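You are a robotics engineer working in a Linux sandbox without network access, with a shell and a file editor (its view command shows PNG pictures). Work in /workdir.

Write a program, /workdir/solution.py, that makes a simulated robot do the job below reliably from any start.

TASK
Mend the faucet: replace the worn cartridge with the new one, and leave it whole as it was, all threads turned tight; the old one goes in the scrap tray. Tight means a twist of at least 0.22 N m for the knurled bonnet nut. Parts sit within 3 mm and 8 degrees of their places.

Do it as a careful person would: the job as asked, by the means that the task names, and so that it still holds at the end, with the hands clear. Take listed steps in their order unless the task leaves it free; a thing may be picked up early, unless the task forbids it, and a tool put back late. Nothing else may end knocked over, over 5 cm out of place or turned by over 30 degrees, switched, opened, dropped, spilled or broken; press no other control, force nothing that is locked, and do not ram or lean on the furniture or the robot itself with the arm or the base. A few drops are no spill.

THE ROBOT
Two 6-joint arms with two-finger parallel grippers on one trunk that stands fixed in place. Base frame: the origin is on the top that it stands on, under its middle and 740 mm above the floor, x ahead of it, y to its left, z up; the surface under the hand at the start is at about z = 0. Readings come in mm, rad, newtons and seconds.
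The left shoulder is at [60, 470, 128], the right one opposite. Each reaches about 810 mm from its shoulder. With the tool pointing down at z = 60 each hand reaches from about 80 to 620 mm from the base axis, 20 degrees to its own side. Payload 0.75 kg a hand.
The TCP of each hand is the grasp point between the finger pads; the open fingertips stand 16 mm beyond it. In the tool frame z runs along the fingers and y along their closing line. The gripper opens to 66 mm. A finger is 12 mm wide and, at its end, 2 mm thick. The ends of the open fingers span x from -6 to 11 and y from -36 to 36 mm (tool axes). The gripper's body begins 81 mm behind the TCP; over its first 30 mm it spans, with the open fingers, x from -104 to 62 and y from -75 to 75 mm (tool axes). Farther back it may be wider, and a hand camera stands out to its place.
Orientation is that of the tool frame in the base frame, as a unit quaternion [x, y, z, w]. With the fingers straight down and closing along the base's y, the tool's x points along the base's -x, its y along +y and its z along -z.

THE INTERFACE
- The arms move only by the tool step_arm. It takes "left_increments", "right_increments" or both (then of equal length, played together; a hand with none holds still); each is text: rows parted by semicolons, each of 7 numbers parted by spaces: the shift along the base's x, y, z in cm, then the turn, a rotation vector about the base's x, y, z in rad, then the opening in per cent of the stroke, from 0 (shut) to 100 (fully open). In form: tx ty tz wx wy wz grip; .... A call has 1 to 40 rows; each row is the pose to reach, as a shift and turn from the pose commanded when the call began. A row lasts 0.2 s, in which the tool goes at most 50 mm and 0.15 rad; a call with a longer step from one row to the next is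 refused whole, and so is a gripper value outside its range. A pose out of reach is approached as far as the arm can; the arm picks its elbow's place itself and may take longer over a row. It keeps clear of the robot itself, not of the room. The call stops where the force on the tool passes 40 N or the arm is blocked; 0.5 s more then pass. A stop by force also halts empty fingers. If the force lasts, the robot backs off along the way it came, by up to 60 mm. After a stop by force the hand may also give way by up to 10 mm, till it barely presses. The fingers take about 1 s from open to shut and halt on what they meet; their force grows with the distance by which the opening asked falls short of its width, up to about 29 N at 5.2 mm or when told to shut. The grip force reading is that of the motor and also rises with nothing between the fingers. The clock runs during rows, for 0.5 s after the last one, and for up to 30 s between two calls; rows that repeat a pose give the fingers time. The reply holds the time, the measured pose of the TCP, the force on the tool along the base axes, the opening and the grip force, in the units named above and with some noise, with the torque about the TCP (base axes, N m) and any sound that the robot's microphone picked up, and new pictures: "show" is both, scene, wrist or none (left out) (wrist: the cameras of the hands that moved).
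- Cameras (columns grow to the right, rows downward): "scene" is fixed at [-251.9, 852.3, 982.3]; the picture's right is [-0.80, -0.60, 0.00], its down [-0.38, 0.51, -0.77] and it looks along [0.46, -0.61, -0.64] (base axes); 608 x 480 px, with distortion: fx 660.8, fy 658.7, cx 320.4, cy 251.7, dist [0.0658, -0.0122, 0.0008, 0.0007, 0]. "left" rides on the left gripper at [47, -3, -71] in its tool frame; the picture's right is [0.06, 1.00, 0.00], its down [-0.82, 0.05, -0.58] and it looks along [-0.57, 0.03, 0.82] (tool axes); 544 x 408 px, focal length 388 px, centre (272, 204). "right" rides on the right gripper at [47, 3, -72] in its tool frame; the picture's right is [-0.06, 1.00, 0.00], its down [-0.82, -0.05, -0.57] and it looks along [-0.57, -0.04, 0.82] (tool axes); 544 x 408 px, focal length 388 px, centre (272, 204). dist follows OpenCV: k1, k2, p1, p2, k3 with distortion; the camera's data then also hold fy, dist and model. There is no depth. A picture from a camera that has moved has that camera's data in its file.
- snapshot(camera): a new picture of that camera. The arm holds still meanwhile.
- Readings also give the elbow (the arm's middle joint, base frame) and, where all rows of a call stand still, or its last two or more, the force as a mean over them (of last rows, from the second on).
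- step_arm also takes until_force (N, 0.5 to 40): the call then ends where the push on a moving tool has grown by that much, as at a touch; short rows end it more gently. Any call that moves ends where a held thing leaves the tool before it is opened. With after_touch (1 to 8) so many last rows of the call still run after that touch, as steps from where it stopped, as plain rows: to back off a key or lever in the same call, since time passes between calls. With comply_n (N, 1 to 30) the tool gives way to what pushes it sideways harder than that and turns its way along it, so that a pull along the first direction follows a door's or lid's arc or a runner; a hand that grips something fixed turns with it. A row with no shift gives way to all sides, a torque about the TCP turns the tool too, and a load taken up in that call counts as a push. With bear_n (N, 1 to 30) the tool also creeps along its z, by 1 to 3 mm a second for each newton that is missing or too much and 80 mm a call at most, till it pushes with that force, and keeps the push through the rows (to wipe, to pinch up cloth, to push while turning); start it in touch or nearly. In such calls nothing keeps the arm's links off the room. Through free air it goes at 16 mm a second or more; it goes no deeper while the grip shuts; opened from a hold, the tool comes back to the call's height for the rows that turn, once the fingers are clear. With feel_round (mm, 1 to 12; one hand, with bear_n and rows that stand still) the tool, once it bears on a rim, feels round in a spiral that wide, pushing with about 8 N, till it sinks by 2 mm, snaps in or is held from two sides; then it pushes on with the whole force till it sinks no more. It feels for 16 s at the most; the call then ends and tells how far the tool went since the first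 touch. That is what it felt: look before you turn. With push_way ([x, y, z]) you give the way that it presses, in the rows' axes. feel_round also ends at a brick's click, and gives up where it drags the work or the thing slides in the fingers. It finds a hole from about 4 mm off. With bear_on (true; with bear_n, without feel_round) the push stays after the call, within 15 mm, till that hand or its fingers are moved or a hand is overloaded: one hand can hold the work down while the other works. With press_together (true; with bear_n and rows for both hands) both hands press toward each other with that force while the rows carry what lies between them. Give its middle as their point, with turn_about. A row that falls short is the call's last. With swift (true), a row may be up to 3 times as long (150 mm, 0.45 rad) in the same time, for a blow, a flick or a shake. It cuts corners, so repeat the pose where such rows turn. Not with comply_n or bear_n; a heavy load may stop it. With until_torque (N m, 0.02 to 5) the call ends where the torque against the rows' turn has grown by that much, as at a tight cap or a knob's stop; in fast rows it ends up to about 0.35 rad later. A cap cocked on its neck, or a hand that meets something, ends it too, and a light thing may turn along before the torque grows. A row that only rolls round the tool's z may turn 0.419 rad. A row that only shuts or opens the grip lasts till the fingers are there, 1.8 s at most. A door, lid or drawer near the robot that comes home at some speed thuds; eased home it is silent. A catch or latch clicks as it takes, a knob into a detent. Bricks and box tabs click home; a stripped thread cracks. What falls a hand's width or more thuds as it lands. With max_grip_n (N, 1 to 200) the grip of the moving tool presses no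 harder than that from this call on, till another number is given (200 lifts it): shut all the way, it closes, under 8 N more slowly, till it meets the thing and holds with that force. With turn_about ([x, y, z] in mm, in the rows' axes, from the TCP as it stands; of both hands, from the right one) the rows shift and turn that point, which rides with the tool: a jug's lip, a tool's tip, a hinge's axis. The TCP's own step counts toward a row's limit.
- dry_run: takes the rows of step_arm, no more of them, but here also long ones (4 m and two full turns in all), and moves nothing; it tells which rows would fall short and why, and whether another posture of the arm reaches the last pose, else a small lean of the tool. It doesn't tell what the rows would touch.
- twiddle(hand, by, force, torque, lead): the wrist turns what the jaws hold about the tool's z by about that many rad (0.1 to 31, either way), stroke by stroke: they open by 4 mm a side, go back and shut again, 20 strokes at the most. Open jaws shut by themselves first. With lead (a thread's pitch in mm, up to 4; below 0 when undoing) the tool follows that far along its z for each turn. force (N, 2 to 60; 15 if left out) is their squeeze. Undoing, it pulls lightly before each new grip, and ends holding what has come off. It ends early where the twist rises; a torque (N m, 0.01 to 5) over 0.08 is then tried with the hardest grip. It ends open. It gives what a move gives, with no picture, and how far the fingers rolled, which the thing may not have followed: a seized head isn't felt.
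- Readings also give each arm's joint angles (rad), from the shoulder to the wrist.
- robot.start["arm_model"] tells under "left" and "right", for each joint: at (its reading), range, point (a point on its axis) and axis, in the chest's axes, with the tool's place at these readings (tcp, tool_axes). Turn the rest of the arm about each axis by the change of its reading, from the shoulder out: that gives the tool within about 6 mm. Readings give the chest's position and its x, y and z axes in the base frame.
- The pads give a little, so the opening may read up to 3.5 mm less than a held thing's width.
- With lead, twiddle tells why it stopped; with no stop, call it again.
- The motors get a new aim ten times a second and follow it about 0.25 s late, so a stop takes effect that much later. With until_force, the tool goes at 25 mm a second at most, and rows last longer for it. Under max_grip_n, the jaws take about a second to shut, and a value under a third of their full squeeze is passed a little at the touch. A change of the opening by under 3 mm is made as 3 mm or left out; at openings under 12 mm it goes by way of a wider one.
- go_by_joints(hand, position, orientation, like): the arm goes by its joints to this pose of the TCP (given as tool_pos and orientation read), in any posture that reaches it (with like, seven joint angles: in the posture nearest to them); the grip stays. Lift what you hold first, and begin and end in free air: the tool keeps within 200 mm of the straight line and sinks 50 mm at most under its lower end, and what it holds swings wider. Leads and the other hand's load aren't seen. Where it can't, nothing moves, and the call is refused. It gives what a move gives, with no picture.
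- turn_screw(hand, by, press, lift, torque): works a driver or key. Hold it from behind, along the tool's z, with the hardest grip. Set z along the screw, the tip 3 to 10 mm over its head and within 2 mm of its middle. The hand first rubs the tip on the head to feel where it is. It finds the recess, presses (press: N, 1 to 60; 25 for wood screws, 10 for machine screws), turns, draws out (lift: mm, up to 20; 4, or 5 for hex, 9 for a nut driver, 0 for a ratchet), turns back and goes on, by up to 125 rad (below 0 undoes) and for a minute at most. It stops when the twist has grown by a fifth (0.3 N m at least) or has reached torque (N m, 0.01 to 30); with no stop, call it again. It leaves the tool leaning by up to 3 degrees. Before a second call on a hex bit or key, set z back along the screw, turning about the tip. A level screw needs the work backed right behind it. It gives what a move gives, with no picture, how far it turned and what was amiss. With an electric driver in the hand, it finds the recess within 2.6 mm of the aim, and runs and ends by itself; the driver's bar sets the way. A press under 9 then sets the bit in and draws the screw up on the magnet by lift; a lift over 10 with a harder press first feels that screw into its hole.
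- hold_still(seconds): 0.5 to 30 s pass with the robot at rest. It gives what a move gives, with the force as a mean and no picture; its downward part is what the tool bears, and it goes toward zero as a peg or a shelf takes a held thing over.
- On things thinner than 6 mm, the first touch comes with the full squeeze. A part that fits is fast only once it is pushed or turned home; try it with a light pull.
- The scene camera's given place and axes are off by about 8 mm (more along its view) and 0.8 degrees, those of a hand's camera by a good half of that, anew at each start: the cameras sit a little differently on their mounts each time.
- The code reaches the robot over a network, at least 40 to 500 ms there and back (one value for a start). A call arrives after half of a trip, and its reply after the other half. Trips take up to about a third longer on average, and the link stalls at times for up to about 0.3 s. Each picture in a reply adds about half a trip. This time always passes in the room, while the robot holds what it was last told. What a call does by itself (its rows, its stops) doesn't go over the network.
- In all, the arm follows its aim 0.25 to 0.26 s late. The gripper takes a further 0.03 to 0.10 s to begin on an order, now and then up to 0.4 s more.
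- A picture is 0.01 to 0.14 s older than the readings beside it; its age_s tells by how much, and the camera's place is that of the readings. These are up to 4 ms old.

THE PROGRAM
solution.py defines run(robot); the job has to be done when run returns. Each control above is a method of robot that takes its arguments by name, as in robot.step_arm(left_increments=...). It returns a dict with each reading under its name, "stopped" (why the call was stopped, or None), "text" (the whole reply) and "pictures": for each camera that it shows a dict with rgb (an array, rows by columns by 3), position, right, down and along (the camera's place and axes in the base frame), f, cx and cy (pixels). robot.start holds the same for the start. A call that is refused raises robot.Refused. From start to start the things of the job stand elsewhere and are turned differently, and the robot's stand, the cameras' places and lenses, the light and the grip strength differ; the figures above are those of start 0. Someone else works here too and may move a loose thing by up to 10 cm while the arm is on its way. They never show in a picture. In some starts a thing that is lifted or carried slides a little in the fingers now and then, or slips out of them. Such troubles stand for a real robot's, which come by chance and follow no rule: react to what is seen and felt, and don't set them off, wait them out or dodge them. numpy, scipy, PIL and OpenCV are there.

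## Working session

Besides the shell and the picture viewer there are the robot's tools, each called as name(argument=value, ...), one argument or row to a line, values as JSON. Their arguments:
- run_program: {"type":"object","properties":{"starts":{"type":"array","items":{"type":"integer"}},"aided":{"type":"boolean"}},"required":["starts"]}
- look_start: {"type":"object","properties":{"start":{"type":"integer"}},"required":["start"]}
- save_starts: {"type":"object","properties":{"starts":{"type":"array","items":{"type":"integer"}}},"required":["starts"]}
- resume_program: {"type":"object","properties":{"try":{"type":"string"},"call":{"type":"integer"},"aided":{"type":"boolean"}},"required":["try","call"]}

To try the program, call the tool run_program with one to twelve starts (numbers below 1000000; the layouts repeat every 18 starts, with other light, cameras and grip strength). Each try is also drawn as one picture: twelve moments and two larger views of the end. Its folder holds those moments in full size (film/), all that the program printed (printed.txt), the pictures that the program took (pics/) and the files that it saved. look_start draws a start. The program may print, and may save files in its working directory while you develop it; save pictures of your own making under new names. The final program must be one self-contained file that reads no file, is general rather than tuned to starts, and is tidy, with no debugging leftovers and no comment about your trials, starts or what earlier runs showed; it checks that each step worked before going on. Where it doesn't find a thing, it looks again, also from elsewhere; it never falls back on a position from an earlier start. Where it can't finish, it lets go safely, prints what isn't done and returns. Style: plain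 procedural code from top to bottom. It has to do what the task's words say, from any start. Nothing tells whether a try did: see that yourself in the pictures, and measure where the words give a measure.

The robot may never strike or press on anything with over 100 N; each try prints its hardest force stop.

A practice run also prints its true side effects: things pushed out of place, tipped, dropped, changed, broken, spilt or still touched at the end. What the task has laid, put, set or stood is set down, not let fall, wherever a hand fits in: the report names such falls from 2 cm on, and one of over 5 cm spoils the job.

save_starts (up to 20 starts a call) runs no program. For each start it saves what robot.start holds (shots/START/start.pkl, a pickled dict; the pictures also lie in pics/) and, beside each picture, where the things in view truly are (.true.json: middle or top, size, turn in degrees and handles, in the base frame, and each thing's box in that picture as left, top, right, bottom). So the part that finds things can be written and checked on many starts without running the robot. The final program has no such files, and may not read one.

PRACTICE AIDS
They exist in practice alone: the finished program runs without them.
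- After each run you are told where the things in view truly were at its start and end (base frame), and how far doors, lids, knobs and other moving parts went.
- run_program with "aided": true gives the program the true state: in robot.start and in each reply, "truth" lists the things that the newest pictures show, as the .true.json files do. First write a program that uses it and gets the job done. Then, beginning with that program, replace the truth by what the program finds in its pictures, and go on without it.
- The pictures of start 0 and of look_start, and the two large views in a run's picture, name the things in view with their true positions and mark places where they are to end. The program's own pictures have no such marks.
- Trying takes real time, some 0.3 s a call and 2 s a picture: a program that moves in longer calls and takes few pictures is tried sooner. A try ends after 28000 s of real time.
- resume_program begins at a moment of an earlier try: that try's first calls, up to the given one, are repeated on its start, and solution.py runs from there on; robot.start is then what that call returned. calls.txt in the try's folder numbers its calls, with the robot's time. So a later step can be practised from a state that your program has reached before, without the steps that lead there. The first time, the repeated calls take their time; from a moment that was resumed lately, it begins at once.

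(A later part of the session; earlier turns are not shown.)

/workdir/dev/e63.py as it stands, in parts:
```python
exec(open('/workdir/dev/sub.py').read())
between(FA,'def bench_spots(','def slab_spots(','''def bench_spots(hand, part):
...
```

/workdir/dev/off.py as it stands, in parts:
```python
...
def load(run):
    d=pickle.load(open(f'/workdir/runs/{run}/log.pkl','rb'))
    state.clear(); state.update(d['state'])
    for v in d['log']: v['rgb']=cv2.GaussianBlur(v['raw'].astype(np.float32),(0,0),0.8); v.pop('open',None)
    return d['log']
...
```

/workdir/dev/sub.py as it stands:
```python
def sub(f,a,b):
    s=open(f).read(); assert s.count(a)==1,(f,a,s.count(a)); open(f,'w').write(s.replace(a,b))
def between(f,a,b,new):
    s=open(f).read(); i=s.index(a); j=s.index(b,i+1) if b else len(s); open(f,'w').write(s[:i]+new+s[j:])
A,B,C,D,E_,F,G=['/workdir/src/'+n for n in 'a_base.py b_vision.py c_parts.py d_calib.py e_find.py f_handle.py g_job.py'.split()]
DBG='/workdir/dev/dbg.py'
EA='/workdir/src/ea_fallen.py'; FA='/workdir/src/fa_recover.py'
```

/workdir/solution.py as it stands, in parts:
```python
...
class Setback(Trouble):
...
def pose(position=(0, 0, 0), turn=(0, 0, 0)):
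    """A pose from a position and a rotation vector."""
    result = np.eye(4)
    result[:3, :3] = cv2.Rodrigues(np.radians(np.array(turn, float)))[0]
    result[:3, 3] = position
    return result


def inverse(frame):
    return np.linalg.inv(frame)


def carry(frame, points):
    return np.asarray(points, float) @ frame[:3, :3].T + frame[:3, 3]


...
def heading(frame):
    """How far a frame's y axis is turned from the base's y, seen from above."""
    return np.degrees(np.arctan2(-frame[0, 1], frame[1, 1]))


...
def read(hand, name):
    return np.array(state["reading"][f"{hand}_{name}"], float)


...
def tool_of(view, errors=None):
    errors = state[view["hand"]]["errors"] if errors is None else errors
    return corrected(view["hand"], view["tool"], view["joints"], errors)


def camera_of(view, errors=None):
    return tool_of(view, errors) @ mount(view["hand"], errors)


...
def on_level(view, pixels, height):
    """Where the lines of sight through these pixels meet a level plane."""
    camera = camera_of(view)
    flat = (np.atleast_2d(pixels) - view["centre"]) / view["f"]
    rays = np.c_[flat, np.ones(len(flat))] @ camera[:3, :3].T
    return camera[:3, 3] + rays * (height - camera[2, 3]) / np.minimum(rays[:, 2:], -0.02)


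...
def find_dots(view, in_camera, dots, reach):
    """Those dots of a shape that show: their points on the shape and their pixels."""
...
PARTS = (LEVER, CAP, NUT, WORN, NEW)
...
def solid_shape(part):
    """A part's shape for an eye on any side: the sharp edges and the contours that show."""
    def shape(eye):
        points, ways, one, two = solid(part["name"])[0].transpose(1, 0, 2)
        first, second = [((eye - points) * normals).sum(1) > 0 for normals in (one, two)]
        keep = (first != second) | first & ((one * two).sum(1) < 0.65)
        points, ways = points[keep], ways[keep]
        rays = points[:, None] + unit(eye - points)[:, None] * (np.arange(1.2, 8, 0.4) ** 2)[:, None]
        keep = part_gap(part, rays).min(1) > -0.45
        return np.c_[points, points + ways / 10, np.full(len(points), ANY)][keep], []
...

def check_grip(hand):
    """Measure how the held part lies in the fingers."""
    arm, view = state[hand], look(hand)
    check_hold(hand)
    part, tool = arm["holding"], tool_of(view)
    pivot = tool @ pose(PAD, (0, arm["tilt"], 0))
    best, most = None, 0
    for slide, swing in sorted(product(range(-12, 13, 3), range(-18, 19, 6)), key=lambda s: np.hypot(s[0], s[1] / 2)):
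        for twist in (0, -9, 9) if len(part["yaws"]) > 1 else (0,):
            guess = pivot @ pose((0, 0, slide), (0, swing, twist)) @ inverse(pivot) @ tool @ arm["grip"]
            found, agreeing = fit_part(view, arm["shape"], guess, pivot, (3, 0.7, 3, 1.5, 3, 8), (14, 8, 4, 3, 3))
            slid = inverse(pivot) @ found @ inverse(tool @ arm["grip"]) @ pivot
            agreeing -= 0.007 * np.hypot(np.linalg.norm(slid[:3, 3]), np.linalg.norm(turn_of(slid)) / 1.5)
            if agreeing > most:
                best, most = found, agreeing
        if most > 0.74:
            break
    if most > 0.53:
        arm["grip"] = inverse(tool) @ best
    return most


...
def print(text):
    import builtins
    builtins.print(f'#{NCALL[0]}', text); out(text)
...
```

```bash
cd /workdir; cp -r src src_old9; python3 - <<'EOF'
exec(open('/workdir/dev/sub.py').read())
sub(F,'''def check_grip(hand):
''','''def along_dots(view, shape, place):
    """A part's pose, turned about its axis to suit the pair of dots on its top if it has one."""
    in_camera = inverse(camera_of(view)) @ place
    dots = find_dots(view, in_camera, shape(inverse(in_camera)[:3, 3])[1], 14)
    if len(dots) != 2:
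        return place
    points, pixels = zip(*dots)
    first, second = on_level(view, pixels, carry(place, points)[:, 2:])
    x, y, _ = (second - first) @ place[:3, :3]
    return place @ pose(turn=(0, 0, np.degrees(np.arctan2(y, x))))


def check_grip(hand):
''')
sub(F,'''        arm["grip"] = inverse(tool) @ best
''','''        arm["grip"] = inverse(tool) @ along_dots(view, arm["shape"], best)
''')
EOF
cat > /tmp/t2.py <<'EOF'
exec(open('/workdir/dev/off.py').read())
log=load('062_start6011')
for v in log:
    if v['holding'] and 'check_grip' in v['who']:
        part=[p for p in PARTS if p['name']==v['holding']][0]
        g=tool_of(v)@v['grip']@pose(turn=(0,0,4))
        print(v['holding'],'%.1f -> %.1f'%(heading(g),heading(along_dots(v,part['shape'],g))), '%.1f'%heading(along_dots(v,solid_shape(part),g)), [t['yaw'] for t in v['truth'] if 'lever' in t['name']])
EOF
python3 /tmp/t2.py; cat src/*.py > solution.py; python3 -m py_compile solution.py; awk 'length>120' solution.py | wc -l; cp solution.py dev/clean_v3.py; md5sum solution.py; python3 -c "print([s%18 for s in (8000,8001,8002,8003,8004,8005,8006,8007,8008,8009,8010,8011)])"
```

```text
lever -15.4 -> -19.1 -15.4 [-19.0]
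dome cap -88.6 -> -88.6 -88.6 [-21.0]
bonnet nut -110.1 -> -110.1 -110.1 [-21.0]
worn cartridge -140.0 -> -140.0 -140.0 [-21.0]
new cartridge -115.5 -> -115.5 -115.5 [-21.0]
new cartridge -114.5 -> -114.5 -114.5 [-21.0]
bonnet nut -115.1 -> -115.1 -115.1 [-21.0]
dome cap -115.6 -> -115.6 -115.6 [-21.0]
lever -116.4 -> -121.0 -116.4 [-121.0]
0
1176c41645fb876188b445f024167dbc  solution.py
[8, 9, 10, 11, 12, 13, 14, 15, 16, 17, 0, 1]
```

run_program(
  starts=[8006,8007,8008,8009,8010,8011,8012,8013,8014,8015,8025,8027],
  aided=false,
)

```text
start 8006: the program ran to its end; ended at 1020 s after 619 calls; force stops 0; side effects: none; picture: runs/064_start8006/film.png
truly, at the start (base frame, mm): faucet middle [211.0, 99.0, 59.0], turned -171.0 degrees; new cartridge middle [282.0, 340.0, 37.0], turned -104.0 degrees; chrome dome cap middle [217.0, 64.0, 121.0], turned -171.0 degrees; chrome lever handle middle [211.0, 101.0, 150.0], turned -171.0 degrees; scrap tray top [317.0, -237.0, 4.0], turned -79.0 degrees; faucet leaflet middle [519.0, 259.0, 133.0], turned -91.0 degrees; white parts tray middle [285.0, 377.0, 8.0], turned -85.0 degrees; orange crew t-shirt middle [507.0, -367.0, 44.0], its own corners (two of the hem, then the upper outer ends) [[413.0, -375.0, 3.0], [517.0, -349.0, 2.0], [426.0, -496.0, 12.0], [438.0, -308.0, 1.0]], the middle of its top edge [617.0, -399.0, 5.0], 12% lying open; scrap tray middle [317.0, -237.0, 15.0], turned -79.0 degrees
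truly, at the end (base frame, mm): faucet middle [208.0, 99.0, 59.0], turned -172.0 degrees; chrome dome cap middle [213.0, 64.0, 121.0], turned -176.0 degrees; chrome lever handle middle [208.0, 102.0, 150.0], turned -172.0 degrees; worn cartridge middle [320.0, -234.0, 37.0], turned 160.0 degrees; scrap tray top [317.0, -237.0, 4.0], turned -79.0 degrees; white parts tray middle [285.0, 377.0, 8.0], turned -85.0 degrees; orange crew t-shirt middle [507.0, -367.0, 44.0], its own corners (two of the hem, then the upper outer ends) [[413.0, -375.0, 3.0], [517.0, -349.0, 2.0], [426.0, -496.0, 12.0], [438.0, -308.0, 1.0]], the middle of its top edge [617.0, -399.0, 5.0], 12% lying open; scrap tray middle [317.0, -237.0, 15.0], turned -79.0 degrees; faucet leaflet middle [519.0, 259.0, 133.0], turned -91.0 degrees

start 8007: the program ran to its end; ended at 1209 s after 707 calls; force stops 0; side effects: none; picture: runs/064_start8007/film.png
truly, at the start (base frame, mm): faucet middle [268.0, -67.0, 59.0], turned -83.0 degrees; new cartridge middle [298.0, 273.0, 37.0], turned -77.0 degrees; chrome dome cap middle [303.0, -63.0, 121.0], turned -83.0 degrees; chrome lever handle middle [265.0, -67.0, 150.0], turned -83.0 degrees; scrap tray top [301.0, -315.0, 4.0], turned -66.0 degrees; scrap tray middle [301.0, -315.0, 15.0], turned -66.0 degrees; faucet leaflet middle [524.0, 181.0, 133.0], turned -86.0 degrees; white parts tray middle [301.0, 241.0, 8.0], turned -86.0 degrees; orange crew t-shirt middle [507.0, -468.0, 44.0], its own corners (two of the hem, then the upper outer ends) [[413.0, -475.0, 3.0], [517.0, -449.0, 2.0], [426.0, -596.0, 12.0], [438.0, -408.0, 1.0]], the middle of its top edge [617.0, -499.0, 5.0], 12% lying open
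truly, at the end (base frame, mm): faucet middle [268.0, -69.0, 59.0], turned -84.0 degrees; new cartridge middle [302.0, -65.0, 118.0], turned -79.0 degrees; chrome dome cap middle [304.0, -65.0, 121.0], turned -94.0 degrees; chrome lever handle middle [266.0, -71.0, 150.0], turned -81.0 degrees; worn cartridge middle [300.0, -313.0, 37.0], turned -109.0 degrees; scrap tray top [301.0, -315.0, 4.0], turned -66.0 degrees; scrap tray middle [301.0, -315.0, 15.0], turned -66.0 degrees; orange crew t-shirt middle [507.0, -468.0, 44.0], its own corners (two of the hem, then the upper outer ends) [[413.0, -475.0, 3.0], [517.0, -449.0, 2.0], [426.0, -596.0, 12.0], [438.0, -408.0, 1.0]], the middle of its top edge [617.0, -499.0, 5.0], 12% lying open; white parts tray middle [301.0, 241.0, 8.0], turned -86.0 degrees; faucet leaflet middle [524.0, 181.0, 133.0], turned -86.0 degrees
Setback: the bonnet nut slipped out of the right hand.

start 8008: the program ran to its end; ended at 966 s after 615 calls; force stops 0; side effects: none; picture: runs/064_start8008/film.png
truly, at the start (base frame, mm): faucet middle [311.0, 21.0, 59.0], turned -146.0 degrees; new cartridge middle [383.0, 331.0, 37.0], turned -173.0 degrees; chrome dome cap middle [331.0, -8.0, 121.0], turned -146.0 degrees; chrome lever handle middle [310.0, 23.0, 150.0], turned -146.0 degrees; scrap tray top [319.0, -254.0, 4.0], turned -58.0 degrees; white parts tray middle [351.0, 303.0, 8.0], turned -104.0 degrees; scrap tray middle [319.0, -254.0, 15.0], turned -58.0 degrees; faucet leaflet middle [613.0, 205.0, 133.0], turned -87.0 degrees
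truly, at the end (base frame, mm): faucet middle [311.0, 18.0, 59.0], turned -148.0 degrees; new cartridge middle [329.0, -11.0, 118.0], turned -147.0 degrees; chrome dome cap middle [330.0, -12.0, 122.0], turned -140.0 degrees; chrome lever handle middle [310.0, 20.0, 150.0], turned -148.0 degrees; worn cartridge middle [316.0, -250.0, 37.0], turned -168.0 degrees; scrap tray top [319.0, -254.0, 4.0], turned -58.0 degrees; white parts tray middle [351.0, 303.0, 8.0], turned -104.0 degrees; scrap tray middle [319.0, -254.0, 15.0], turned -58.0 degrees; orange crew t-shirt middle [557.0, -418.0, 44.0], its own corners (two of the hem, then the upper outer ends) [[463.0, -425.0, 3.0], [567.0, -399.0, 2.0], [476.0, -546.0, 12.0], [488.0, -358.0, 1.0]], the middle of its top edge [667.0, -449.0, 5.0], 12% lying open

start 8009: the program ran to its end; ended at 1575 s after 819 calls; force stops 0; side effects: none; picture: runs/064_start8009/film.png
truly, at the start (base frame, mm): faucet middle [232.0, -51.0, 59.0], turned -117.0 degrees; new cartridge middle [351.0, 346.0, 37.0], turned 45.0 degrees; chrome dome cap middle [264.0, -67.0, 121.0], turned -117.0 degrees; chrome lever handle middle [230.0, -50.0, 150.0], turned -117.0 degrees; scrap tray top [282.0, -309.0, 4.0], turned -62.0 degrees; scrap tray middle [282.0, -309.0, 15.0], turned -62.0 degrees; white parts tray middle [312.0, 304.0, 8.0], turned -91.0 degrees; faucet leaflet middle [599.0, 190.0, 133.0], turned -92.0 degrees; orange crew t-shirt middle [557.0, -418.0, 44.0], its own corners (two of the hem, then the upper outer ends) [[463.0, -425.0, 3.0], [567.0, -399.0, 2.0], [476.0, -546.0, 12.0], [488.0, -358.0, 1.0]], the middle of its top edge [667.0, -449.0, 5.0], 12% lying open
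truly, at the end (base frame, mm): faucet middle [233.0, -52.0, 59.0], turned -118.0 degrees; new cartridge middle [263.0, -68.0, 118.0], turned -117.0 degrees; knurled bonnet nut middle [264.0, -69.0, 117.0], turned 41.0 degrees; chrome dome cap middle [264.0, -69.0, 121.0], turned -118.0 degrees; chrome lever handle middle [230.0, -51.0, 150.0], turned -117.0 degrees; worn cartridge middle [280.0, -306.0, 37.0], turned -144.0 degrees; scrap tray top [282.0, -309.0, 4.0], turned -62.0 degrees; scrap tray middle [282.0, -309.0, 15.0], turned -62.0 degrees; white parts tray middle [312.0, 304.0, 8.0], turned -91.0 degrees; orange crew t-shirt middle [557.0, -418.0, 44.0], its own corners (two of the hem, then the upper outer ends) [[463.0, -425.0, 3.0], [567.0, -399.0, 2.0], [476.0, -546.0, 12.0], [488.0, -358.0, 1.0]], the middle of its top edge [667.0, -449.0, 5.0], 12% lying open
Setback: the lever slipped out of the right hand.
Setback: the bonnet nut slipped out of the right hand.
Setback: the bonnet nut slipped out of the right hand.
Setback: the lever slipped out of the right hand.

start 8010: the program ran to its end; ended at 965 s after 605 calls; force stops 0; side effects: none; picture: runs/064_start8010/film.png
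truly, at the start (base frame, mm): faucet middle [343.0, 8.0, 59.0], turned -115.0 degrees; new cartridge middle [334.0, 314.0, 37.0], turned 119.0 degrees; chrome dome cap middle [375.0, -7.0, 121.0], turned -115.0 degrees; chrome lever handle middle [341.0, 9.0, 150.0], turned -115.0 degrees; scrap tray top [330.0, -279.0, 4.0], turned -69.0 degrees; scrap tray middle [330.0, -279.0, 15.0], turned -69.0 degrees; white parts tray middle [327.0, 364.0, 8.0], turned -83.0 degrees; faucet leaflet middle [614.0, 259.0, 133.0], turned -91.0 degrees
truly, at the end (base frame, mm): faucet middle [344.0, 5.0, 59.0], turned -117.0 degrees; new cartridge middle [375.0, -10.0, 118.0], turned -115.0 degrees; chrome dome cap middle [376.0, -10.0, 121.0], turned -125.0 degrees; chrome lever handle middle [342.0, 7.0, 150.0], turned -117.0 degrees; worn cartridge middle [329.0, -277.0, 37.0], turned -139.0 degrees; scrap tray top [330.0, -279.0, 4.0], turned -69.0 degrees; white parts tray middle [327.0, 364.0, 8.0], turned -83.0 degrees; scrap tray middle [330.0, -279.0, 15.0], turned -69.0 degrees; orange crew t-shirt middle [557.0, -368.0, 44.0], its own corners (two of the hem, then the upper outer ends) [[463.0, -375.0, 3.0], [567.0, -349.0, 2.0], [476.0, -496.0, 12.0], [488.0, -308.0, 1.0]], the middle of its top edge [667.0, -399.0, 5.0], 12% lying open; faucet leaflet middle [614.0, 259.0, 133.0], turned -91.0 degrees
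Setback: the bonnet nut has been moved.

start 8011: the program ran to its end; ended at 1124 s after 682 calls; force stops 0; side effects: none; picture: runs/064_start8011/film.png
truly, at the start (base frame, mm): faucet middle [290.0, 57.0, 59.0], turned -106.0 degrees; new cartridge middle [355.0, 275.0, 37.0], turned -6.0 degrees; chrome dome cap middle [324.0, 47.0, 121.0], turned -106.0 degrees; chrome lever handle middle [287.0, 57.0, 150.0], turned -106.0 degrees; scrap tray top [328.0, -228.0, 4.0], turned -73.0 degrees; scrap tray middle [328.0, -228.0, 15.0], turned -73.0 degrees; white parts tray middle [359.0, 308.0, 8.0], turned -92.0 degrees; faucet leaflet middle [587.0, 289.0, 133.0], turned -88.0 degrees
truly, at the end (base frame, mm): faucet middle [290.0, 56.0, 59.0], turned -107.0 degrees; new cartridge middle [323.0, 46.0, 118.0], turned -106.0 degrees; knurled bonnet nut middle [324.0, 46.0, 117.0], turned -138.0 degrees; chrome dome cap middle [324.0, 46.0, 121.0], turned -106.0 degrees; chrome lever handle middle [248.0, 20.0, 55.0], turned -33.0 degrees; worn cartridge middle [328.0, -226.0, 37.0], turned -125.0 degrees; scrap tray top [328.0, -228.0, 4.0], turned -73.0 degrees; white parts tray middle [359.0, 308.0, 8.0], turned -92.0 degrees; scrap tray middle [328.0, -228.0, 15.0], turned -73.0 degrees; orange crew t-shirt middle [557.0, -418.0, 44.0], its own corners (two of the hem, then the upper outer ends) [[463.0, -425.0, 3.0], [567.0, -399.0, 2.0], [476.0, -546.0, 12.0], [488.0, -358.0, 1.0]], the middle of its top edge [667.0, -449.0, 5.0], 12% lying open; faucet leaflet middle [587.0, 289.0, 133.0], turned -88.0 degrees
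Setback: the lever does not snap home.
Setback: the faucet has been moved.
Setback: the faucet has been moved.
Setback: the left hand did not get hold of the lever.
Setback: the left hand did not get hold of the lever.
Setback: the left hand did not get hold of the lever.
Setback: the faucet has been moved.
Setback: the faucet has been moved.
Setback: the faucet has been moved.
Stopped: there were too many setbacks. Not done: press on the lever.

start 8012: the program ran to its end; ended at 873 s after 604 calls; force stops 0; side effects: none; picture: runs/064_start8012/film.png
truly, at the start (base frame, mm): faucet middle [281.0, -31.0, 59.0], turned -150.0 degrees; new cartridge middle [325.0, 333.0, 37.0], turned -20.0 degrees; chrome dome cap middle [299.0, -61.0, 121.0], turned -150.0 degrees; chrome lever handle middle [280.0, -28.0, 150.0], turned -150.0 degrees; scrap tray top [303.0, -269.0, 4.0], turned -82.0 degrees; scrap tray middle [303.0, -269.0, 15.0], turned -82.0 degrees; white parts tray middle [339.0, 285.0, 8.0], turned -89.0 degrees; faucet leaflet middle [561.0, 293.0, 133.0], turned -91.0 degrees
truly, at the end (base frame, mm): faucet middle [281.0, -34.0, 59.0], turned -151.0 degrees; new cartridge middle [297.0, -64.0, 118.0], turned -150.0 degrees; chrome dome cap middle [298.0, -65.0, 121.0], turned -147.0 degrees; chrome lever handle middle [279.0, -32.0, 150.0], turned -151.0 degrees; worn cartridge middle [304.0, -265.0, 37.0], turned -172.0 degrees; scrap tray top [303.0, -268.0, 4.0], turned -82.0 degrees; orange crew t-shirt middle [507.0, -418.0, 44.0], its own corners (two of the hem, then the upper outer ends) [[413.0, -425.0, 3.0], [517.0, -399.0, 2.0], [426.0, -546.0, 12.0], [438.0, -358.0, 1.0]], the middle of its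 top edge [617.0, -449.0, 5.0], 12% lying open; white parts tray middle [339.0, 285.0, 8.0], turned -89.0 degrees; scrap tray middle [303.0, -268.0, 15.0], turned -82.0 degrees; faucet leaflet middle [561.0, 293.0, 133.0], turned -91.0 degrees

start 8013: the program ran to its end; ended at 884 s after 555 calls; force stops 0; side effects: none; picture: runs/064_start8013/film.png
truly, at the start (base frame, mm): faucet middle [354.0, 109.0, 59.0], turned -134.0 degrees; new cartridge middle [329.0, 391.0, 37.0], turned 127.0 degrees; chrome dome cap middle [380.0, 84.0, 121.0], turned -134.0 degrees; chrome lever handle middle [352.0, 110.0, 150.0], turned -134.0 degrees; scrap tray top [330.0, -226.0, 4.0], turned -60.0 degrees; scrap tray middle [330.0, -226.0, 15.0], turned -60.0 degrees; white parts tray middle [292.0, 393.0, 8.0], turned -106.0 degrees; faucet leaflet middle [599.0, 319.0, 133.0], turned -90.0 degrees
truly, at the end (base frame, mm): faucet middle [353.0, 108.0, 59.0], turned -135.0 degrees; chrome dome cap middle [378.0, 83.0, 121.0], turned -141.0 degrees; chrome lever handle middle [351.0, 110.0, 150.0], turned -136.0 degrees; worn cartridge middle [328.0, -224.0, 37.0], turned -110.0 degrees; scrap tray top [330.0, -226.0, 4.0], turned -60.0 degrees; white parts tray middle [292.0, 393.0, 8.0], turned -106.0 degrees; scrap tray middle [330.0, -226.0, 15.0], turned -60.0 degrees; orange crew t-shirt middle [557.0, -368.0, 44.0], its own corners (two of the hem, then the upper outer ends) [[463.0, -375.0, 3.0], [567.0, -349.0, 2.0], [476.0, -496.0, 12.0], [488.0, -308.0, 1.0]], the middle of its top edge [667.0, -399.0, 5.0], 12% lying open; faucet leaflet middle [599.0, 319.0, 133.0], turned -90.0 degrees

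start 8014: the program ran to its end; ended at 1048 s after 603 calls; force stops 0; side effects: none; picture: runs/064_start8014/film.png
truly, at the start (base frame, mm): faucet middle [277.0, 62.0, 59.0], turned -56.0 degrees; new cartridge middle [330.0, 356.0, 37.0], turned -140.0 degrees; chrome dome cap middle [306.0, 81.0, 121.0], turned -56.0 degrees; chrome lever handle middle [274.0, 60.0, 150.0], turned -56.0 degrees; scrap tray top [332.0, -322.0, 4.0], turned -101.0 degrees; white parts tray middle [311.0, 322.0, 8.0], turned -114.0 degrees; faucet leaflet middle [593.0, 187.0, 133.0], turned -98.0 degrees; scrap tray middle [332.0, -322.0, 15.0], turned -101.0 degrees
truly, at the end (base frame, mm): faucet middle [277.0, 62.0, 59.0], turned -57.0 degrees; chrome dome cap middle [307.0, 81.0, 121.0], turned -57.0 degrees; chrome lever handle middle [275.0, 61.0, 150.0], turned -57.0 degrees; worn cartridge middle [331.0, -320.0, 37.0], turned -99.0 degrees; scrap tray top [332.0, -322.0, 4.0], turned -101.0 degrees; white parts tray middle [311.0, 322.0, 8.0], turned -114.0 degrees; scrap tray middle [332.0, -322.0, 15.0], turned -101.0 degrees; orange crew t-shirt middle [557.0, -418.0, 44.0], its own corners (two of the hem, then the upper outer ends) [[463.0, -425.0, 3.0], [567.0, -399.0, 2.0], [476.0, -546.0, 12.0], [488.0, -358.0, 1.0]], the middle of its top edge [667.0, -449.0, 5.0], 12% lying open

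start 8015: the program ran to its end; ended at 1054 s after 581 calls; force stops 0; side effects: none; picture: runs/064_start8015/film.png
truly, at the start (base frame, mm): faucet middle [310.0, 14.0, 59.0], turned -24.0 degrees; new cartridge middle [312.0, 249.0, 37.0], turned -87.0 degrees; chrome dome cap middle [324.0, 46.0, 121.0], turned -24.0 degrees; chrome lever handle middle [309.0, 11.0, 150.0], turned -24.0 degrees; scrap tray top [297.0, -291.0, 4.0], turned -109.0 degrees; white parts tray middle [350.0, 239.0, 8.0], turned -114.0 degrees; faucet leaflet middle [565.0, 139.0, 133.0], turned -93.0 degrees; scrap tray middle [297.0, -291.0, 15.0], turned -109.0 degrees
truly, at the end (base frame, mm): faucet middle [309.0, 15.0, 59.0], turned -26.0 degrees; chrome dome cap middle [325.0, 46.0, 121.0], turned -27.0 degrees; chrome lever handle middle [308.0, 12.0, 150.0], turned -26.0 degrees; worn cartridge middle [299.0, -289.0, 37.0], turned -46.0 degrees; scrap tray top [297.0, -291.0, 4.0], turned -109.0 degrees; scrap tray middle [297.0, -291.0, 15.0], turned -109.0 degrees; orange crew t-shirt middle [507.0, -468.0, 44.0], its own corners (two of the hem, then the upper outer ends) [[413.0, -475.0, 3.0], [517.0, -449.0, 2.0], [426.0, -596.0, 12.0], [438.0, -408.0, 1.0]], the middle of its top edge [617.0, -499.0, 5.0], 12% lying open; white parts tray middle [346.0, 242.0, 8.0], turned -114.0 degrees

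start 8025: the program ran to its end; ended at 1066 s after 560 calls; force stops 0; side effects: none; picture: runs/064_start8025/film.png
truly, at the start (base frame, mm): faucet middle [268.0, -67.0, 59.0], turned -83.0 degrees; new cartridge middle [298.0, 273.0, 37.0], turned -77.0 degrees; chrome dome cap middle [303.0, -63.0, 121.0], turned -83.0 degrees; chrome lever handle middle [265.0, -67.0, 150.0], turned -83.0 degrees; scrap tray top [301.0, -315.0, 4.0], turned -66.0 degrees; scrap tray middle [301.0, -315.0, 15.0], turned -66.0 degrees; faucet leaflet middle [524.0, 181.0, 133.0], turned -86.0 degrees; white parts tray middle [301.0, 241.0, 8.0], turned -86.0 degrees; orange crew t-shirt middle [507.0, -468.0, 44.0], its own corners (two of the hem, then the upper outer ends) [[413.0, -475.0, 3.0], [517.0, -449.0, 2.0], [426.0, -596.0, 12.0], [438.0, -408.0, 1.0]], the middle of its top edge [617.0, -499.0, 5.0], 12% lying open
truly, at the end (base frame, mm): faucet middle [268.0, -68.0, 59.0], turned -84.0 degrees; new cartridge middle [302.0, -64.0, 118.0], turned -81.0 degrees; knurled bonnet nut middle [303.0, -64.0, 117.0], turned -149.0 degrees; chrome dome cap middle [303.0, -64.0, 122.0], turned -89.0 degrees; chrome lever handle middle [265.0, -68.0, 150.0], turned -83.0 degrees; worn cartridge middle [301.0, -313.0, 37.0], turned -110.0 degrees; scrap tray top [301.0, -315.0, 4.0], turned -66.0 degrees; scrap tray middle [301.0, -315.0, 15.0], turned -66.0 degrees; orange crew t-shirt middle [507.0, -468.0, 44.0], its own corners (two of the hem, then the upper outer ends) [[413.0, -475.0, 3.0], [517.0, -449.0, 2.0], [426.0, -596.0, 12.0], [438.0, -408.0, 1.0]], the middle of its top edge [617.0, -499.0, 5.0], 12% lying open; white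 parts tray middle [301.0, 241.0, 8.0], turned -86.0 degrees; faucet leaflet middle [524.0, 181.0, 133.0], turned -86.0 degrees

start 8027: the program ran to its end; ended at 1043 s after 636 calls; force stops 0; side effects: none; picture: runs/064_start8027/film.png
truly, at the start (base frame, mm): faucet middle [232.0, -51.0, 59.0], turned -117.0 degrees; new cartridge middle [351.0, 346.0, 37.0], turned 45.0 degrees; chrome dome cap middle [264.0, -67.0, 121.0], turned -117.0 degrees; chrome lever handle middle [230.0, -50.0, 150.0], turned -117.0 degrees; scrap tray top [282.0, -309.0, 4.0], turned -62.0 degrees; scrap tray middle [282.0, -309.0, 15.0], turned -62.0 degrees; white parts tray middle [312.0, 304.0, 8.0], turned -91.0 degrees; faucet leaflet middle [599.0, 190.0, 133.0], turned -92.0 degrees; orange crew t-shirt middle [557.0, -418.0, 44.0], its own corners (two of the hem, then the upper outer ends) [[463.0, -425.0, 3.0], [567.0, -399.0, 2.0], [476.0, -546.0, 12.0], [488.0, -358.0, 1.0]], the middle of its top edge [667.0, -449.0, 5.0], 12% lying open
truly, at the end (base frame, mm): faucet middle [233.0, -52.0, 59.0], turned -118.0 degrees; new cartridge middle [263.0, -68.0, 118.0], turned -115.0 degrees; chrome dome cap middle [264.0, -69.0, 121.0], turned -116.0 degrees; chrome lever handle middle [230.0, -51.0, 150.0], turned -117.0 degrees; worn cartridge middle [280.0, -308.0, 37.0], turned -140.0 degrees; scrap tray top [282.0, -309.0, 4.0], turned -62.0 degrees; scrap tray middle [282.0, -309.0, 15.0], turned -62.0 degrees; white parts tray middle [312.0, 304.0, 8.0], turned -91.0 degrees; orange crew t-shirt middle [557.0, -418.0, 44.0], its own corners (two of the hem, then the upper outer ends) [[463.0, -425.0, 3.0], [567.0, -399.0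, 2.0], [476.0, -546.0, 12.0], [488.0, -358.0, 1.0]], the middle of its top edge [667.0, -449.0, 5.0], 12% lying open
Setback: the dome cap slipped out of the right hand.
```

```bash
cd /workdir; python3 - <<'EOF'
import glob,os,cv2,numpy as np
p=sorted(glob.glob('runs/064_start8011/pics/*_left.png'),key=lambda p:int(os.path.basename(p).split('_')[0]))
p=[f for f in p if int(os.path.basename(f).split('_')[0])>500][:20]
ims=[]
for f in p:
    im=np.ascontiguousarray(cv2.resize(cv2.imread(f)[::-1,::-1],None,fx=.55,fy=.55,interpolation=cv2.INTER_AREA)); cv2.putText(im,os.path.basename(f),(3,12),0,0.4,(0,255,255)); ims.append(im)
while len(ims)%5: ims.append(np.zeros_like(ims[0]))
cv2.imwrite('pics/v.png',np.vstack([np.hstack(ims[i:i+5]) for i in range(0,len(ims),5)]))
EOF
ls runs/064_start8011/film; wc -l runs/064_start8011/calls.txt
```

```text
00_0s.png
01_40s.png
02_78s.png
03_136s.png
04_192s.png
05_274s.png
06_385s.png
07_532s.png
08_694s.png
09_855s.png
10_998s.png
11_1124s.png
682 runs/064_start8011/calls.txt
```

View /workdir/pics/v.png

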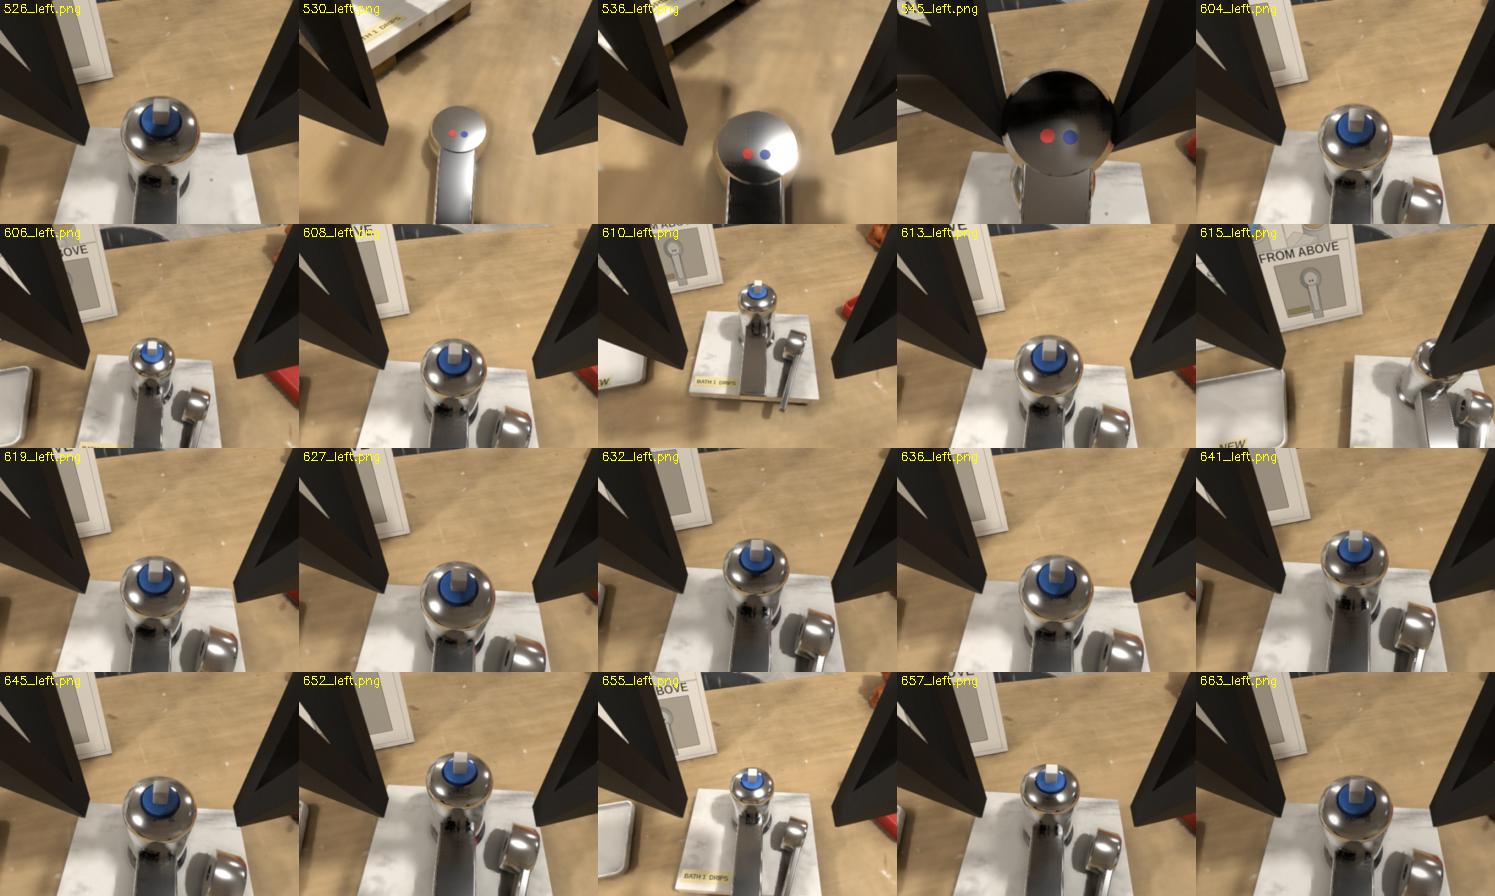

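```bash
cd /workdir; awk 'NR>=524 && NR<=592 {printf "%s:%s(%.1f) ", $1,$2,$2-p; p=$2}' runs/064_start8011/calls.txt; echo; sed -n 1,3p runs/064_start8011/calls.txt; for k in 526 530 536 545 604; do cat runs/064_start8011/pics/${k}_left.json | cut -c1-300; echo; done
cat > solution.py <<'EOF'
def run(robot):
    r = robot.start
    print({k: r[k] for k in r if k.startswith('left_') and 'joint' not in k and 'elbow' not in k}, r['clock'])
    print(r['text'][-200:])
    r = robot.snapshot(camera='left')
    print([(t['name'], t['centre'], t['yaw'], t['tilt'], t['foot_top_z']) for t in r['truth'] if 'lever' in t['name'] or 'dome' in t['name']])
EOF
```

```text
524:888.4(888.4) 525:889.8(1.4) 526:891.2(1.4) 527:892.6(1.4) 528:893.8(1.2) 529:895.0(1.2) 530:896.7(1.7) 531:898.5(1.8) 532:900.5(2.0) 533:902.1(1.6) 534:903.1(1.0) 535:904.1(1.0) 536:905.5(1.4) 537:906.8(1.3) 538:908.2(1.4) 539:909.6(1.4) 540:911.0(1.4) 541:912.4(1.4) 542:913.8(1.4) 543:915.1(1.3) 544:916.7(1.6) 545:918.7(2.0) 546:920.1(1.4) 547:921.3(1.2) 548:922.7(1.4) 549:924.1(1.4) 550:925.2(1.1) 551:928.3(3.1) 552:929.5(1.2) 553:932.6(3.1) 554:933.8(1.2) 555:937.0(3.2) 556:938.2(1.2) 557:941.2(3.0) 558:942.4(1.2) 559:943.6(1.2) 560:946.8(3.2) 561:948.0(1.2) 562:949.8(1.8) 563:951.0(1.2) 564:952.1(1.1) 565:954.8(2.7) 566:955.8(1.0) 567:956.8(1.0) 568:957.8(1.0) 569:958.8(1.0) 570:959.8(1.0) 571:960.7(0.9) 572:961.9(1.2) 573:963.5(1.6) 574:964.9(1.4) 575:966.2(1.3) 576:967.6(1.4) 577:968.8(1.2) 578:971.2(2.4) 579:972.2(1.0) 580:973.2(1.0) 581:974.4(1.2) 582:975.9(1.5) 583:977.3(1.4) 584:978.7(1.4) 585:980.1(1.4) 586:981.3(1.2) 587:983.7(2.4) 588:984.7(1.0) 589:985.6(0.9) 590:986.8(1.2) 591:988.4(1.6) 592:989.4(1.0) 
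1 2.7 s step_arm
2 5.9 s step_arm
3 8.7 s step_arm
{"position": [259.1, 61.0, 245.7], "right": [0.1657, 0.9848, 0.052], "down": [0.8106, -0.166, 0.5616], "along": [0.5617, -0.0508, -0.8258], "f": 387.8, "cx": 272.0, "cy": 204.0, "age_s": 0.047}

{"position": [130.3, 257.8, 155.6], "right": [0.9046, 0.4262, 0.0086], "down": [0.3498, -0.7538, 0.5563], "along": [0.2435, -0.5002, -0.8309], "f": 387.8, "cx": 272.0, "cy": 204.0, "age_s": 0.052}

{"position": [141.2, 226.4, 120.2], "right": [0.9166, 0.3995, 0.017], "down": [0.3268, -0.7727, 0.5442], "along": [0.2305, -0.4933, -0.8387], "f": 387.8, "cx": 272.0, "cy": 204.0, "age_s": 0.047}

{"position": [286.0, 53.2, 254.1], "right": [0.1605, 0.9864, 0.0365], "down": [0.8144, -0.1533, 0.5597], "along": [0.5577, -0.0601, -0.8279], "f": 387.8, "cx": 272.0, "cy": 204.0, "age_s": 0.046}

{"position": [260.0, 62.2, 257.0], "right": [0.1741, 0.9839, 0.0423], "down": [0.8158, -0.1681, 0.5533], "along": [0.5515, -0.0618, -0.8319], "f": 387.8, "cx": 272.0, "cy": 204.0, "age_s": 0.045}
```

```bash
cd /workdir; ls runs/064_start8011/pics/*.png | sed 's/.*\///' | sort -n | awk -F_ '{n=$1+0; if(n>0){c++; if(n>500) printf "%s=call %d; ", $0, n-c}}'; echo; awk 'NR>=484 && NR<=550 {printf "%s:%s(%.1f) ", $1,$2,$2-p; p=$2}' runs/064_start8011/calls.txt
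```

```text
526_left.png=call 473; 530_left.png=call 476; 536_left.png=call 481; 545_left.png=call 489; 604_left.png=call 547; 606_left.png=call 548; 608_left.png=call 549; 610_left.png=call 550; 613_left.png=call 552; 615_left.png=call 553; 619_left.png=call 556; 627_left.png=call 563; 632_left.png=call 567; 636_left.png=call 570; 641_left.png=call 574; 645_left.png=call 577; 652_left.png=call 583; 655_left.png=call 585; 657_left.png=call 586; 663_left.png=call 591; 673_left.png=call 600; 675_left.png=call 601; 677_left.png=call 602; 681_left.png=call 605; 698_left.png=call 621; 702_left.png=call 624; 707_left.png=call 628; 709_left.png=call 629; 711_left.png=call 630; 716_left.png=call 634; 721_left.png=call 638; 723_left.png=call 639; 725_left.png=call 640; 736_left.png=call 650; 
484:830.3(830.3) 485:831.9(1.6) 486:832.9(1.0) 487:834.7(1.8) 488:835.8(1.1) 489:838.1(2.3) 490:841.3(3.2) 491:845.3(4.0) 492:846.7(1.4) 493:847.8(1.1) 494:850.8(3.0) 495:852.0(1.2) 496:853.4(1.4) 497:854.4(1.0) 498:855.4(1.0) 499:856.3(0.9) 500:857.3(1.0) 501:858.3(1.0) 502:859.6(1.3) 503:860.6(1.0) 504:861.6(1.0) 505:862.5(0.9) 506:863.5(1.0) 507:864.9(1.4) 508:866.3(1.4) 509:867.7(1.4) 510:869.1(1.4) 511:870.5(1.4) 512:871.9(1.4) 513:873.2(1.3) 514:874.6(1.4) 515:876.0(1.4) 516:877.4(1.4) 517:878.8(1.4) 518:880.2(1.4) 519:881.5(1.3) 520:882.9(1.4) 521:884.3(1.4) 522:885.7(1.4) 523:887.1(1.4) 524:888.4(1.3) 525:889.8(1.4) 526:891.2(1.4) 527:892.6(1.4) 528:893.8(1.2) 529:895.0(1.2) 530:896.7(1.7) 531:898.5(1.8) 532:900.5(2.0) 533:902.1(1.6) 534:903.1(1.0) 535:904.1(1.0) 536:905.5(1.4) 537:906.8(1.3) 538:908.2(1.4) 539:909.6(1.4) 540:911.0(1.4) 541:912.4(1.4) 542:913.8(1.4) 543:915.1(1.3) 544:916.7(1.6) 545:918.7(2.0) 546:920.1(1.4) 547:921.3(1.2) 548:922.7(1.4) 549:924.1(1.4) 550:925.2(1.1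) 
```

resume_program(
  try="064_start8011",
  call=511,
  aided=true,
)

```text
start 8011: the program ran to its end; ended at 871 s after 1 calls; force stops 0; side effects: wj lever is still touched; wj lever does not stay where it was left; picture: runs/065_start8011/film.png
truly, at the start (base frame, mm): faucet middle [290.0, 57.0, 59.0], turned -106.0 degrees; new cartridge middle [355.0, 275.0, 37.0], turned -6.0 degrees; chrome dome cap middle [324.0, 47.0, 121.0], turned -106.0 degrees; chrome lever handle middle [287.0, 57.0, 150.0], turned -106.0 degrees; scrap tray top [328.0, -228.0, 4.0], turned -73.0 degrees; scrap tray middle [328.0, -228.0, 15.0], turned -73.0 degrees; white parts tray middle [359.0, 308.0, 8.0], turned -92.0 degrees; faucet leaflet middle [587.0, 289.0, 133.0], turned -88.0 degrees
truly, at the end (base frame, mm): faucet middle [290.0, 56.0, 59.0], turned -106.0 degrees; chrome dome cap middle [324.0, 46.0, 121.0], turned -106.0 degrees; chrome lever handle middle [302.0, 55.0, 148.0], turned -105.0 degrees; worn cartridge middle [328.0, -226.0, 37.0], turned -125.0 degrees; scrap tray top [328.0, -228.0, 4.0], turned -73.0 degrees; white parts tray middle [359.0, 308.0, 8.0], turned -92.0 degrees; scrap tray middle [328.0, -228.0, 15.0], turned -73.0 degrees; faucet leaflet middle [587.0, 289.0, 133.0], turned -88.0 degrees; orange crew t-shirt middle [557.0, -418.0, 44.0], its own corners (two of the hem, then the upper outer ends) [[463.0, -425.0, 3.0], [567.0, -399.0, 2.0], [476.0, -546.0, 12.0], [488.0, -358.0, 1.0]], the middle of its top edge [667.0, -449.0, 5.0], 12% lying open
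{'left_tool_pos': [334.7, 53.2, 175.0], 'left_orientation': [0.107, 0.975, 0.028, -0.191], 'left_wrist_force': [-2.3, 6.3, 7.0], 'left_mean force': [-2.2, 6.33, 5.97], 'left_wrist_torque': [-0.07, -0.03, 0.01], 'left_grip_width': 40.5, 'left_grip_force': 29.6} 870.5
_elbow: [-28.0, -471.9, 421.2]
left joints allow a turn about the tool's z of: [3.84, -2.269]
chest position: [-0.1, -0.2, 127.9]
chest axes: [[1.0, 0.0, 0.0001], [0.0, 1.0, 0.0], [-0.0001, 0.0, 1.0]]
[('chrome dome cap', [324.0, 46.0, 121.0], -106.0, 0, [107.0, 135.0]), ('chrome lever handle', [302.0, 55.0, 148.0], -105.0, 44, [97.0, 200.0])]
```

resume_program(
  try="064_start8011",
  call=526,
  aided=true,
)

```text
start 8011: the program ran to its end; ended at 892 s after 1 calls; force stops 0; side effects: wj lever is still touched; picture: runs/066_start8011/film.png
truly, at the start (base frame, mm): faucet middle [290.0, 57.0, 59.0], turned -106.0 degrees; new cartridge middle [355.0, 275.0, 37.0], turned -6.0 degrees; chrome dome cap middle [324.0, 47.0, 121.0], turned -106.0 degrees; chrome lever handle middle [287.0, 57.0, 150.0], turned -106.0 degrees; scrap tray top [328.0, -228.0, 4.0], turned -73.0 degrees; scrap tray middle [328.0, -228.0, 15.0], turned -73.0 degrees; white parts tray middle [359.0, 308.0, 8.0], turned -92.0 degrees; faucet leaflet middle [587.0, 289.0, 133.0], turned -88.0 degrees
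truly, at the end (base frame, mm): faucet middle [290.0, 56.0, 59.0], turned -107.0 degrees; chrome dome cap middle [324.0, 46.0, 121.0], turned -106.0 degrees; chrome lever handle middle [283.0, 48.0, 135.0], turned -107.0 degrees; worn cartridge middle [328.0, -226.0, 37.0], turned -125.0 degrees; scrap tray top [328.0, -228.0, 4.0], turned -73.0 degrees; scrap tray middle [328.0, -228.0, 15.0], turned -73.0 degrees; white parts tray middle [359.0, 308.0, 8.0], turned -92.0 degrees; faucet leaflet middle [587.0, 289.0, 133.0], turned -88.0 degrees; orange crew t-shirt middle [557.0, -418.0, 44.0], its own corners (two of the hem, then the upper outer ends) [[463.0, -425.0, 3.0], [567.0, -399.0, 2.0], [476.0, -546.0, 12.0], [488.0, -358.0, 1.0]], the middle of its top edge [667.0, -449.0, 5.0], 12% lying open
{'left_tool_pos': [317.7, 44.4, 158.6], 'left_orientation': [0.133, 0.971, 0.03, -0.199], 'left_wrist_force': [-11.4, 0.5, 22.4], 'left_mean force': [-10.75, -0.09, 21.58], 'left_wrist_torque': [0.08, 0.02, 0.26], 'left_grip_width': 40.3, 'left_grip_force': 28.9} 891.2
elbow: [-28.0, -471.9, 421.2]
left joints allow a turn about the tool's z of: [3.665, -2.269]
chest position: [-0.1, -0.2, 127.9]
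chest axes: [[1.0, 0.0, 0.0003], [0.0, 1.0, 0.0], [-0.0003, 0.0, 1.0]]
[('chrome dome cap', [324.0, 46.0, 121.0], -106.0, 0, [107.0, 135.0]), ('chrome lever handle', [283.0, 48.0, 135.0], -107.0, 43, [84.0, 186.0])]
```

resume_program(
  try="064_start8011",
  call=531,
  aided=true,
)

```text
start 8011: the program ran to its end; ended at 899 s after 1 calls; force stops 0; side effects: none; picture: runs/067_start8011/film.png
truly, at the start (base frame, mm): faucet middle [290.0, 57.0, 59.0], turned -106.0 degrees; new cartridge middle [355.0, 275.0, 37.0], turned -6.0 degrees; chrome dome cap middle [324.0, 47.0, 121.0], turned -106.0 degrees; chrome lever handle middle [287.0, 57.0, 150.0], turned -106.0 degrees; scrap tray top [328.0, -228.0, 4.0], turned -73.0 degrees; scrap tray middle [328.0, -228.0, 15.0], turned -73.0 degrees; white parts tray middle [359.0, 308.0, 8.0], turned -92.0 degrees; faucet leaflet middle [587.0, 289.0, 133.0], turned -88.0 degrees
truly, at the end (base frame, mm): faucet middle [290.0, 56.0, 59.0], turned -107.0 degrees; new cartridge middle [323.0, 46.0, 118.0], turned -106.0 degrees; knurled bonnet nut middle [324.0, 46.0, 117.0], turned -138.0 degrees; chrome dome cap middle [324.0, 46.0, 121.0], turned -106.0 degrees; chrome lever handle middle [248.0, 20.0, 55.0], turned -33.0 degrees; worn cartridge middle [328.0, -226.0, 37.0], turned -125.0 degrees; scrap tray top [328.0, -228.0, 4.0], turned -73.0 degrees; white parts tray middle [359.0, 308.0, 8.0], turned -92.0 degrees; scrap tray middle [328.0, -228.0, 15.0], turned -73.0 degrees; faucet leaflet middle [587.0, 289.0, 133.0], turned -88.0 degrees; orange crew t-shirt middle [557.0, -418.0, 44.0], its own corners (two of the hem, then the upper outer ends) [[463.0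, -425.0, 3.0], [567.0, -399.0, 2.0], [476.0, -546.0, 12.0], [488.0, -358.0, 1.0]], the middle of its top edge [667.0, -449.0, 5.0], 12% lying open
{'left_tool_pos': [334.8, 52.5, 176.5], 'left_orientation': [0.121, 0.982, -0.03, -0.145], 'left_wrist_force': [7.3, -10.0, 3.7], 'left_wrist_torque': [0.05, 0.03, 0.05], 'left_grip_width': 65.9, 'left_grip_force': 0.0} 898.5

right_elbow: [-28.0, -472.0, 421.1]
left joints allow a turn about the tool's z of: [3.665, -2.269]
chest position: [-0.1, -0.2, 127.9]
chest axes: [[1.0, 0.0, 0.0], [0.0, 1.0, 0.0], [0.0, 0.0, 1.0]]
[('chrome dome cap', [324.0, 46.0, 121.0], -106.0, 0, [107.0, 135.0]), ('chrome lever handle', [248.0, 20.0, 55.0], -33.0, 90, [24.0, 86.0])]
```

resume_program(
  try="064_start8011",
  call=489,
  aided=true,
)

```text
start 8011: the program ran to its end; ended at 839 s after 1 calls; force stops 0; side effects: wj lever is still touched; picture: runs/068_start8011/film.png
truly, at the start (base frame, mm): faucet middle [290.0, 57.0, 59.0], turned -106.0 degrees; new cartridge middle [355.0, 275.0, 37.0], turned -6.0 degrees; chrome dome cap middle [324.0, 47.0, 121.0], turned -106.0 degrees; chrome lever handle middle [287.0, 57.0, 150.0], turned -106.0 degrees; scrap tray top [328.0, -228.0, 4.0], turned -73.0 degrees; scrap tray middle [328.0, -228.0, 15.0], turned -73.0 degrees; white parts tray middle [359.0, 308.0, 8.0], turned -92.0 degrees; faucet leaflet middle [587.0, 289.0, 133.0], turned -88.0 degrees
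truly, at the end (base frame, mm): faucet middle [290.0, 56.0, 59.0], turned -106.0 degrees; new cartridge middle [323.0, 46.0, 118.0], turned -106.0 degrees; chrome dome cap middle [324.0, 46.0, 121.0], turned -106.0 degrees; chrome lever handle middle [144.0, 218.0, 20.0], turned -161.0 degrees; worn cartridge middle [328.0, -226.0, 37.0], turned -125.0 degrees; scrap tray top [328.0, -228.0, 4.0], turned -73.0 degrees; white parts tray middle [359.0, 308.0, 8.0], turned -92.0 degrees; scrap tray middle [328.0, -228.0, 15.0], turned -73.0 degrees; orange crew t-shirt middle [557.0, -418.0, 44.0], its own corners (two of the hem, then the upper outer ends) [[463.0, -425.0, 3.0], [567.0, -399.0, 2.0], [476.0, -546.0, 12.0], [488.0, -358.0, 1.0]], the middle of its top edge [667.0, -449.0, 5.0], 12% lying open; faucet leaflet middle [587.0, 289.0, 133.0], turned -88.0 degrees
{'left_tool_pos': [160.3, 190.3, 39.3], 'left_orientation': [0.568, 0.822, 0.019, -0.024], 'left_wrist_force': [-1.0, 0.2, -3.1], 'left_wrist_torque': [-0.06, -0.07, 0.04], 'left_grip_width': 41.6, 'left_grip_force': 32.7} 838.1

right_elbow: [-28.0, -472.0, 421.1]
left joints allow a turn about the tool's z of: [2.967, -2.967]
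chest position: [-0.1, -0.2, 127.9]
chest axes: [[1.0, 0.0, 0.0], [0.0, 1.0, 0.0], [0.0, 0.0, 1.0]]
[('chrome dome cap', [324.0, 46.0, 121.0], -106.0, 0, [107.0, 135.0]), ('chrome lever handle', [144.0, 218.0, 19.0], -161.0, 22, [-15.0, 54.0])]
```

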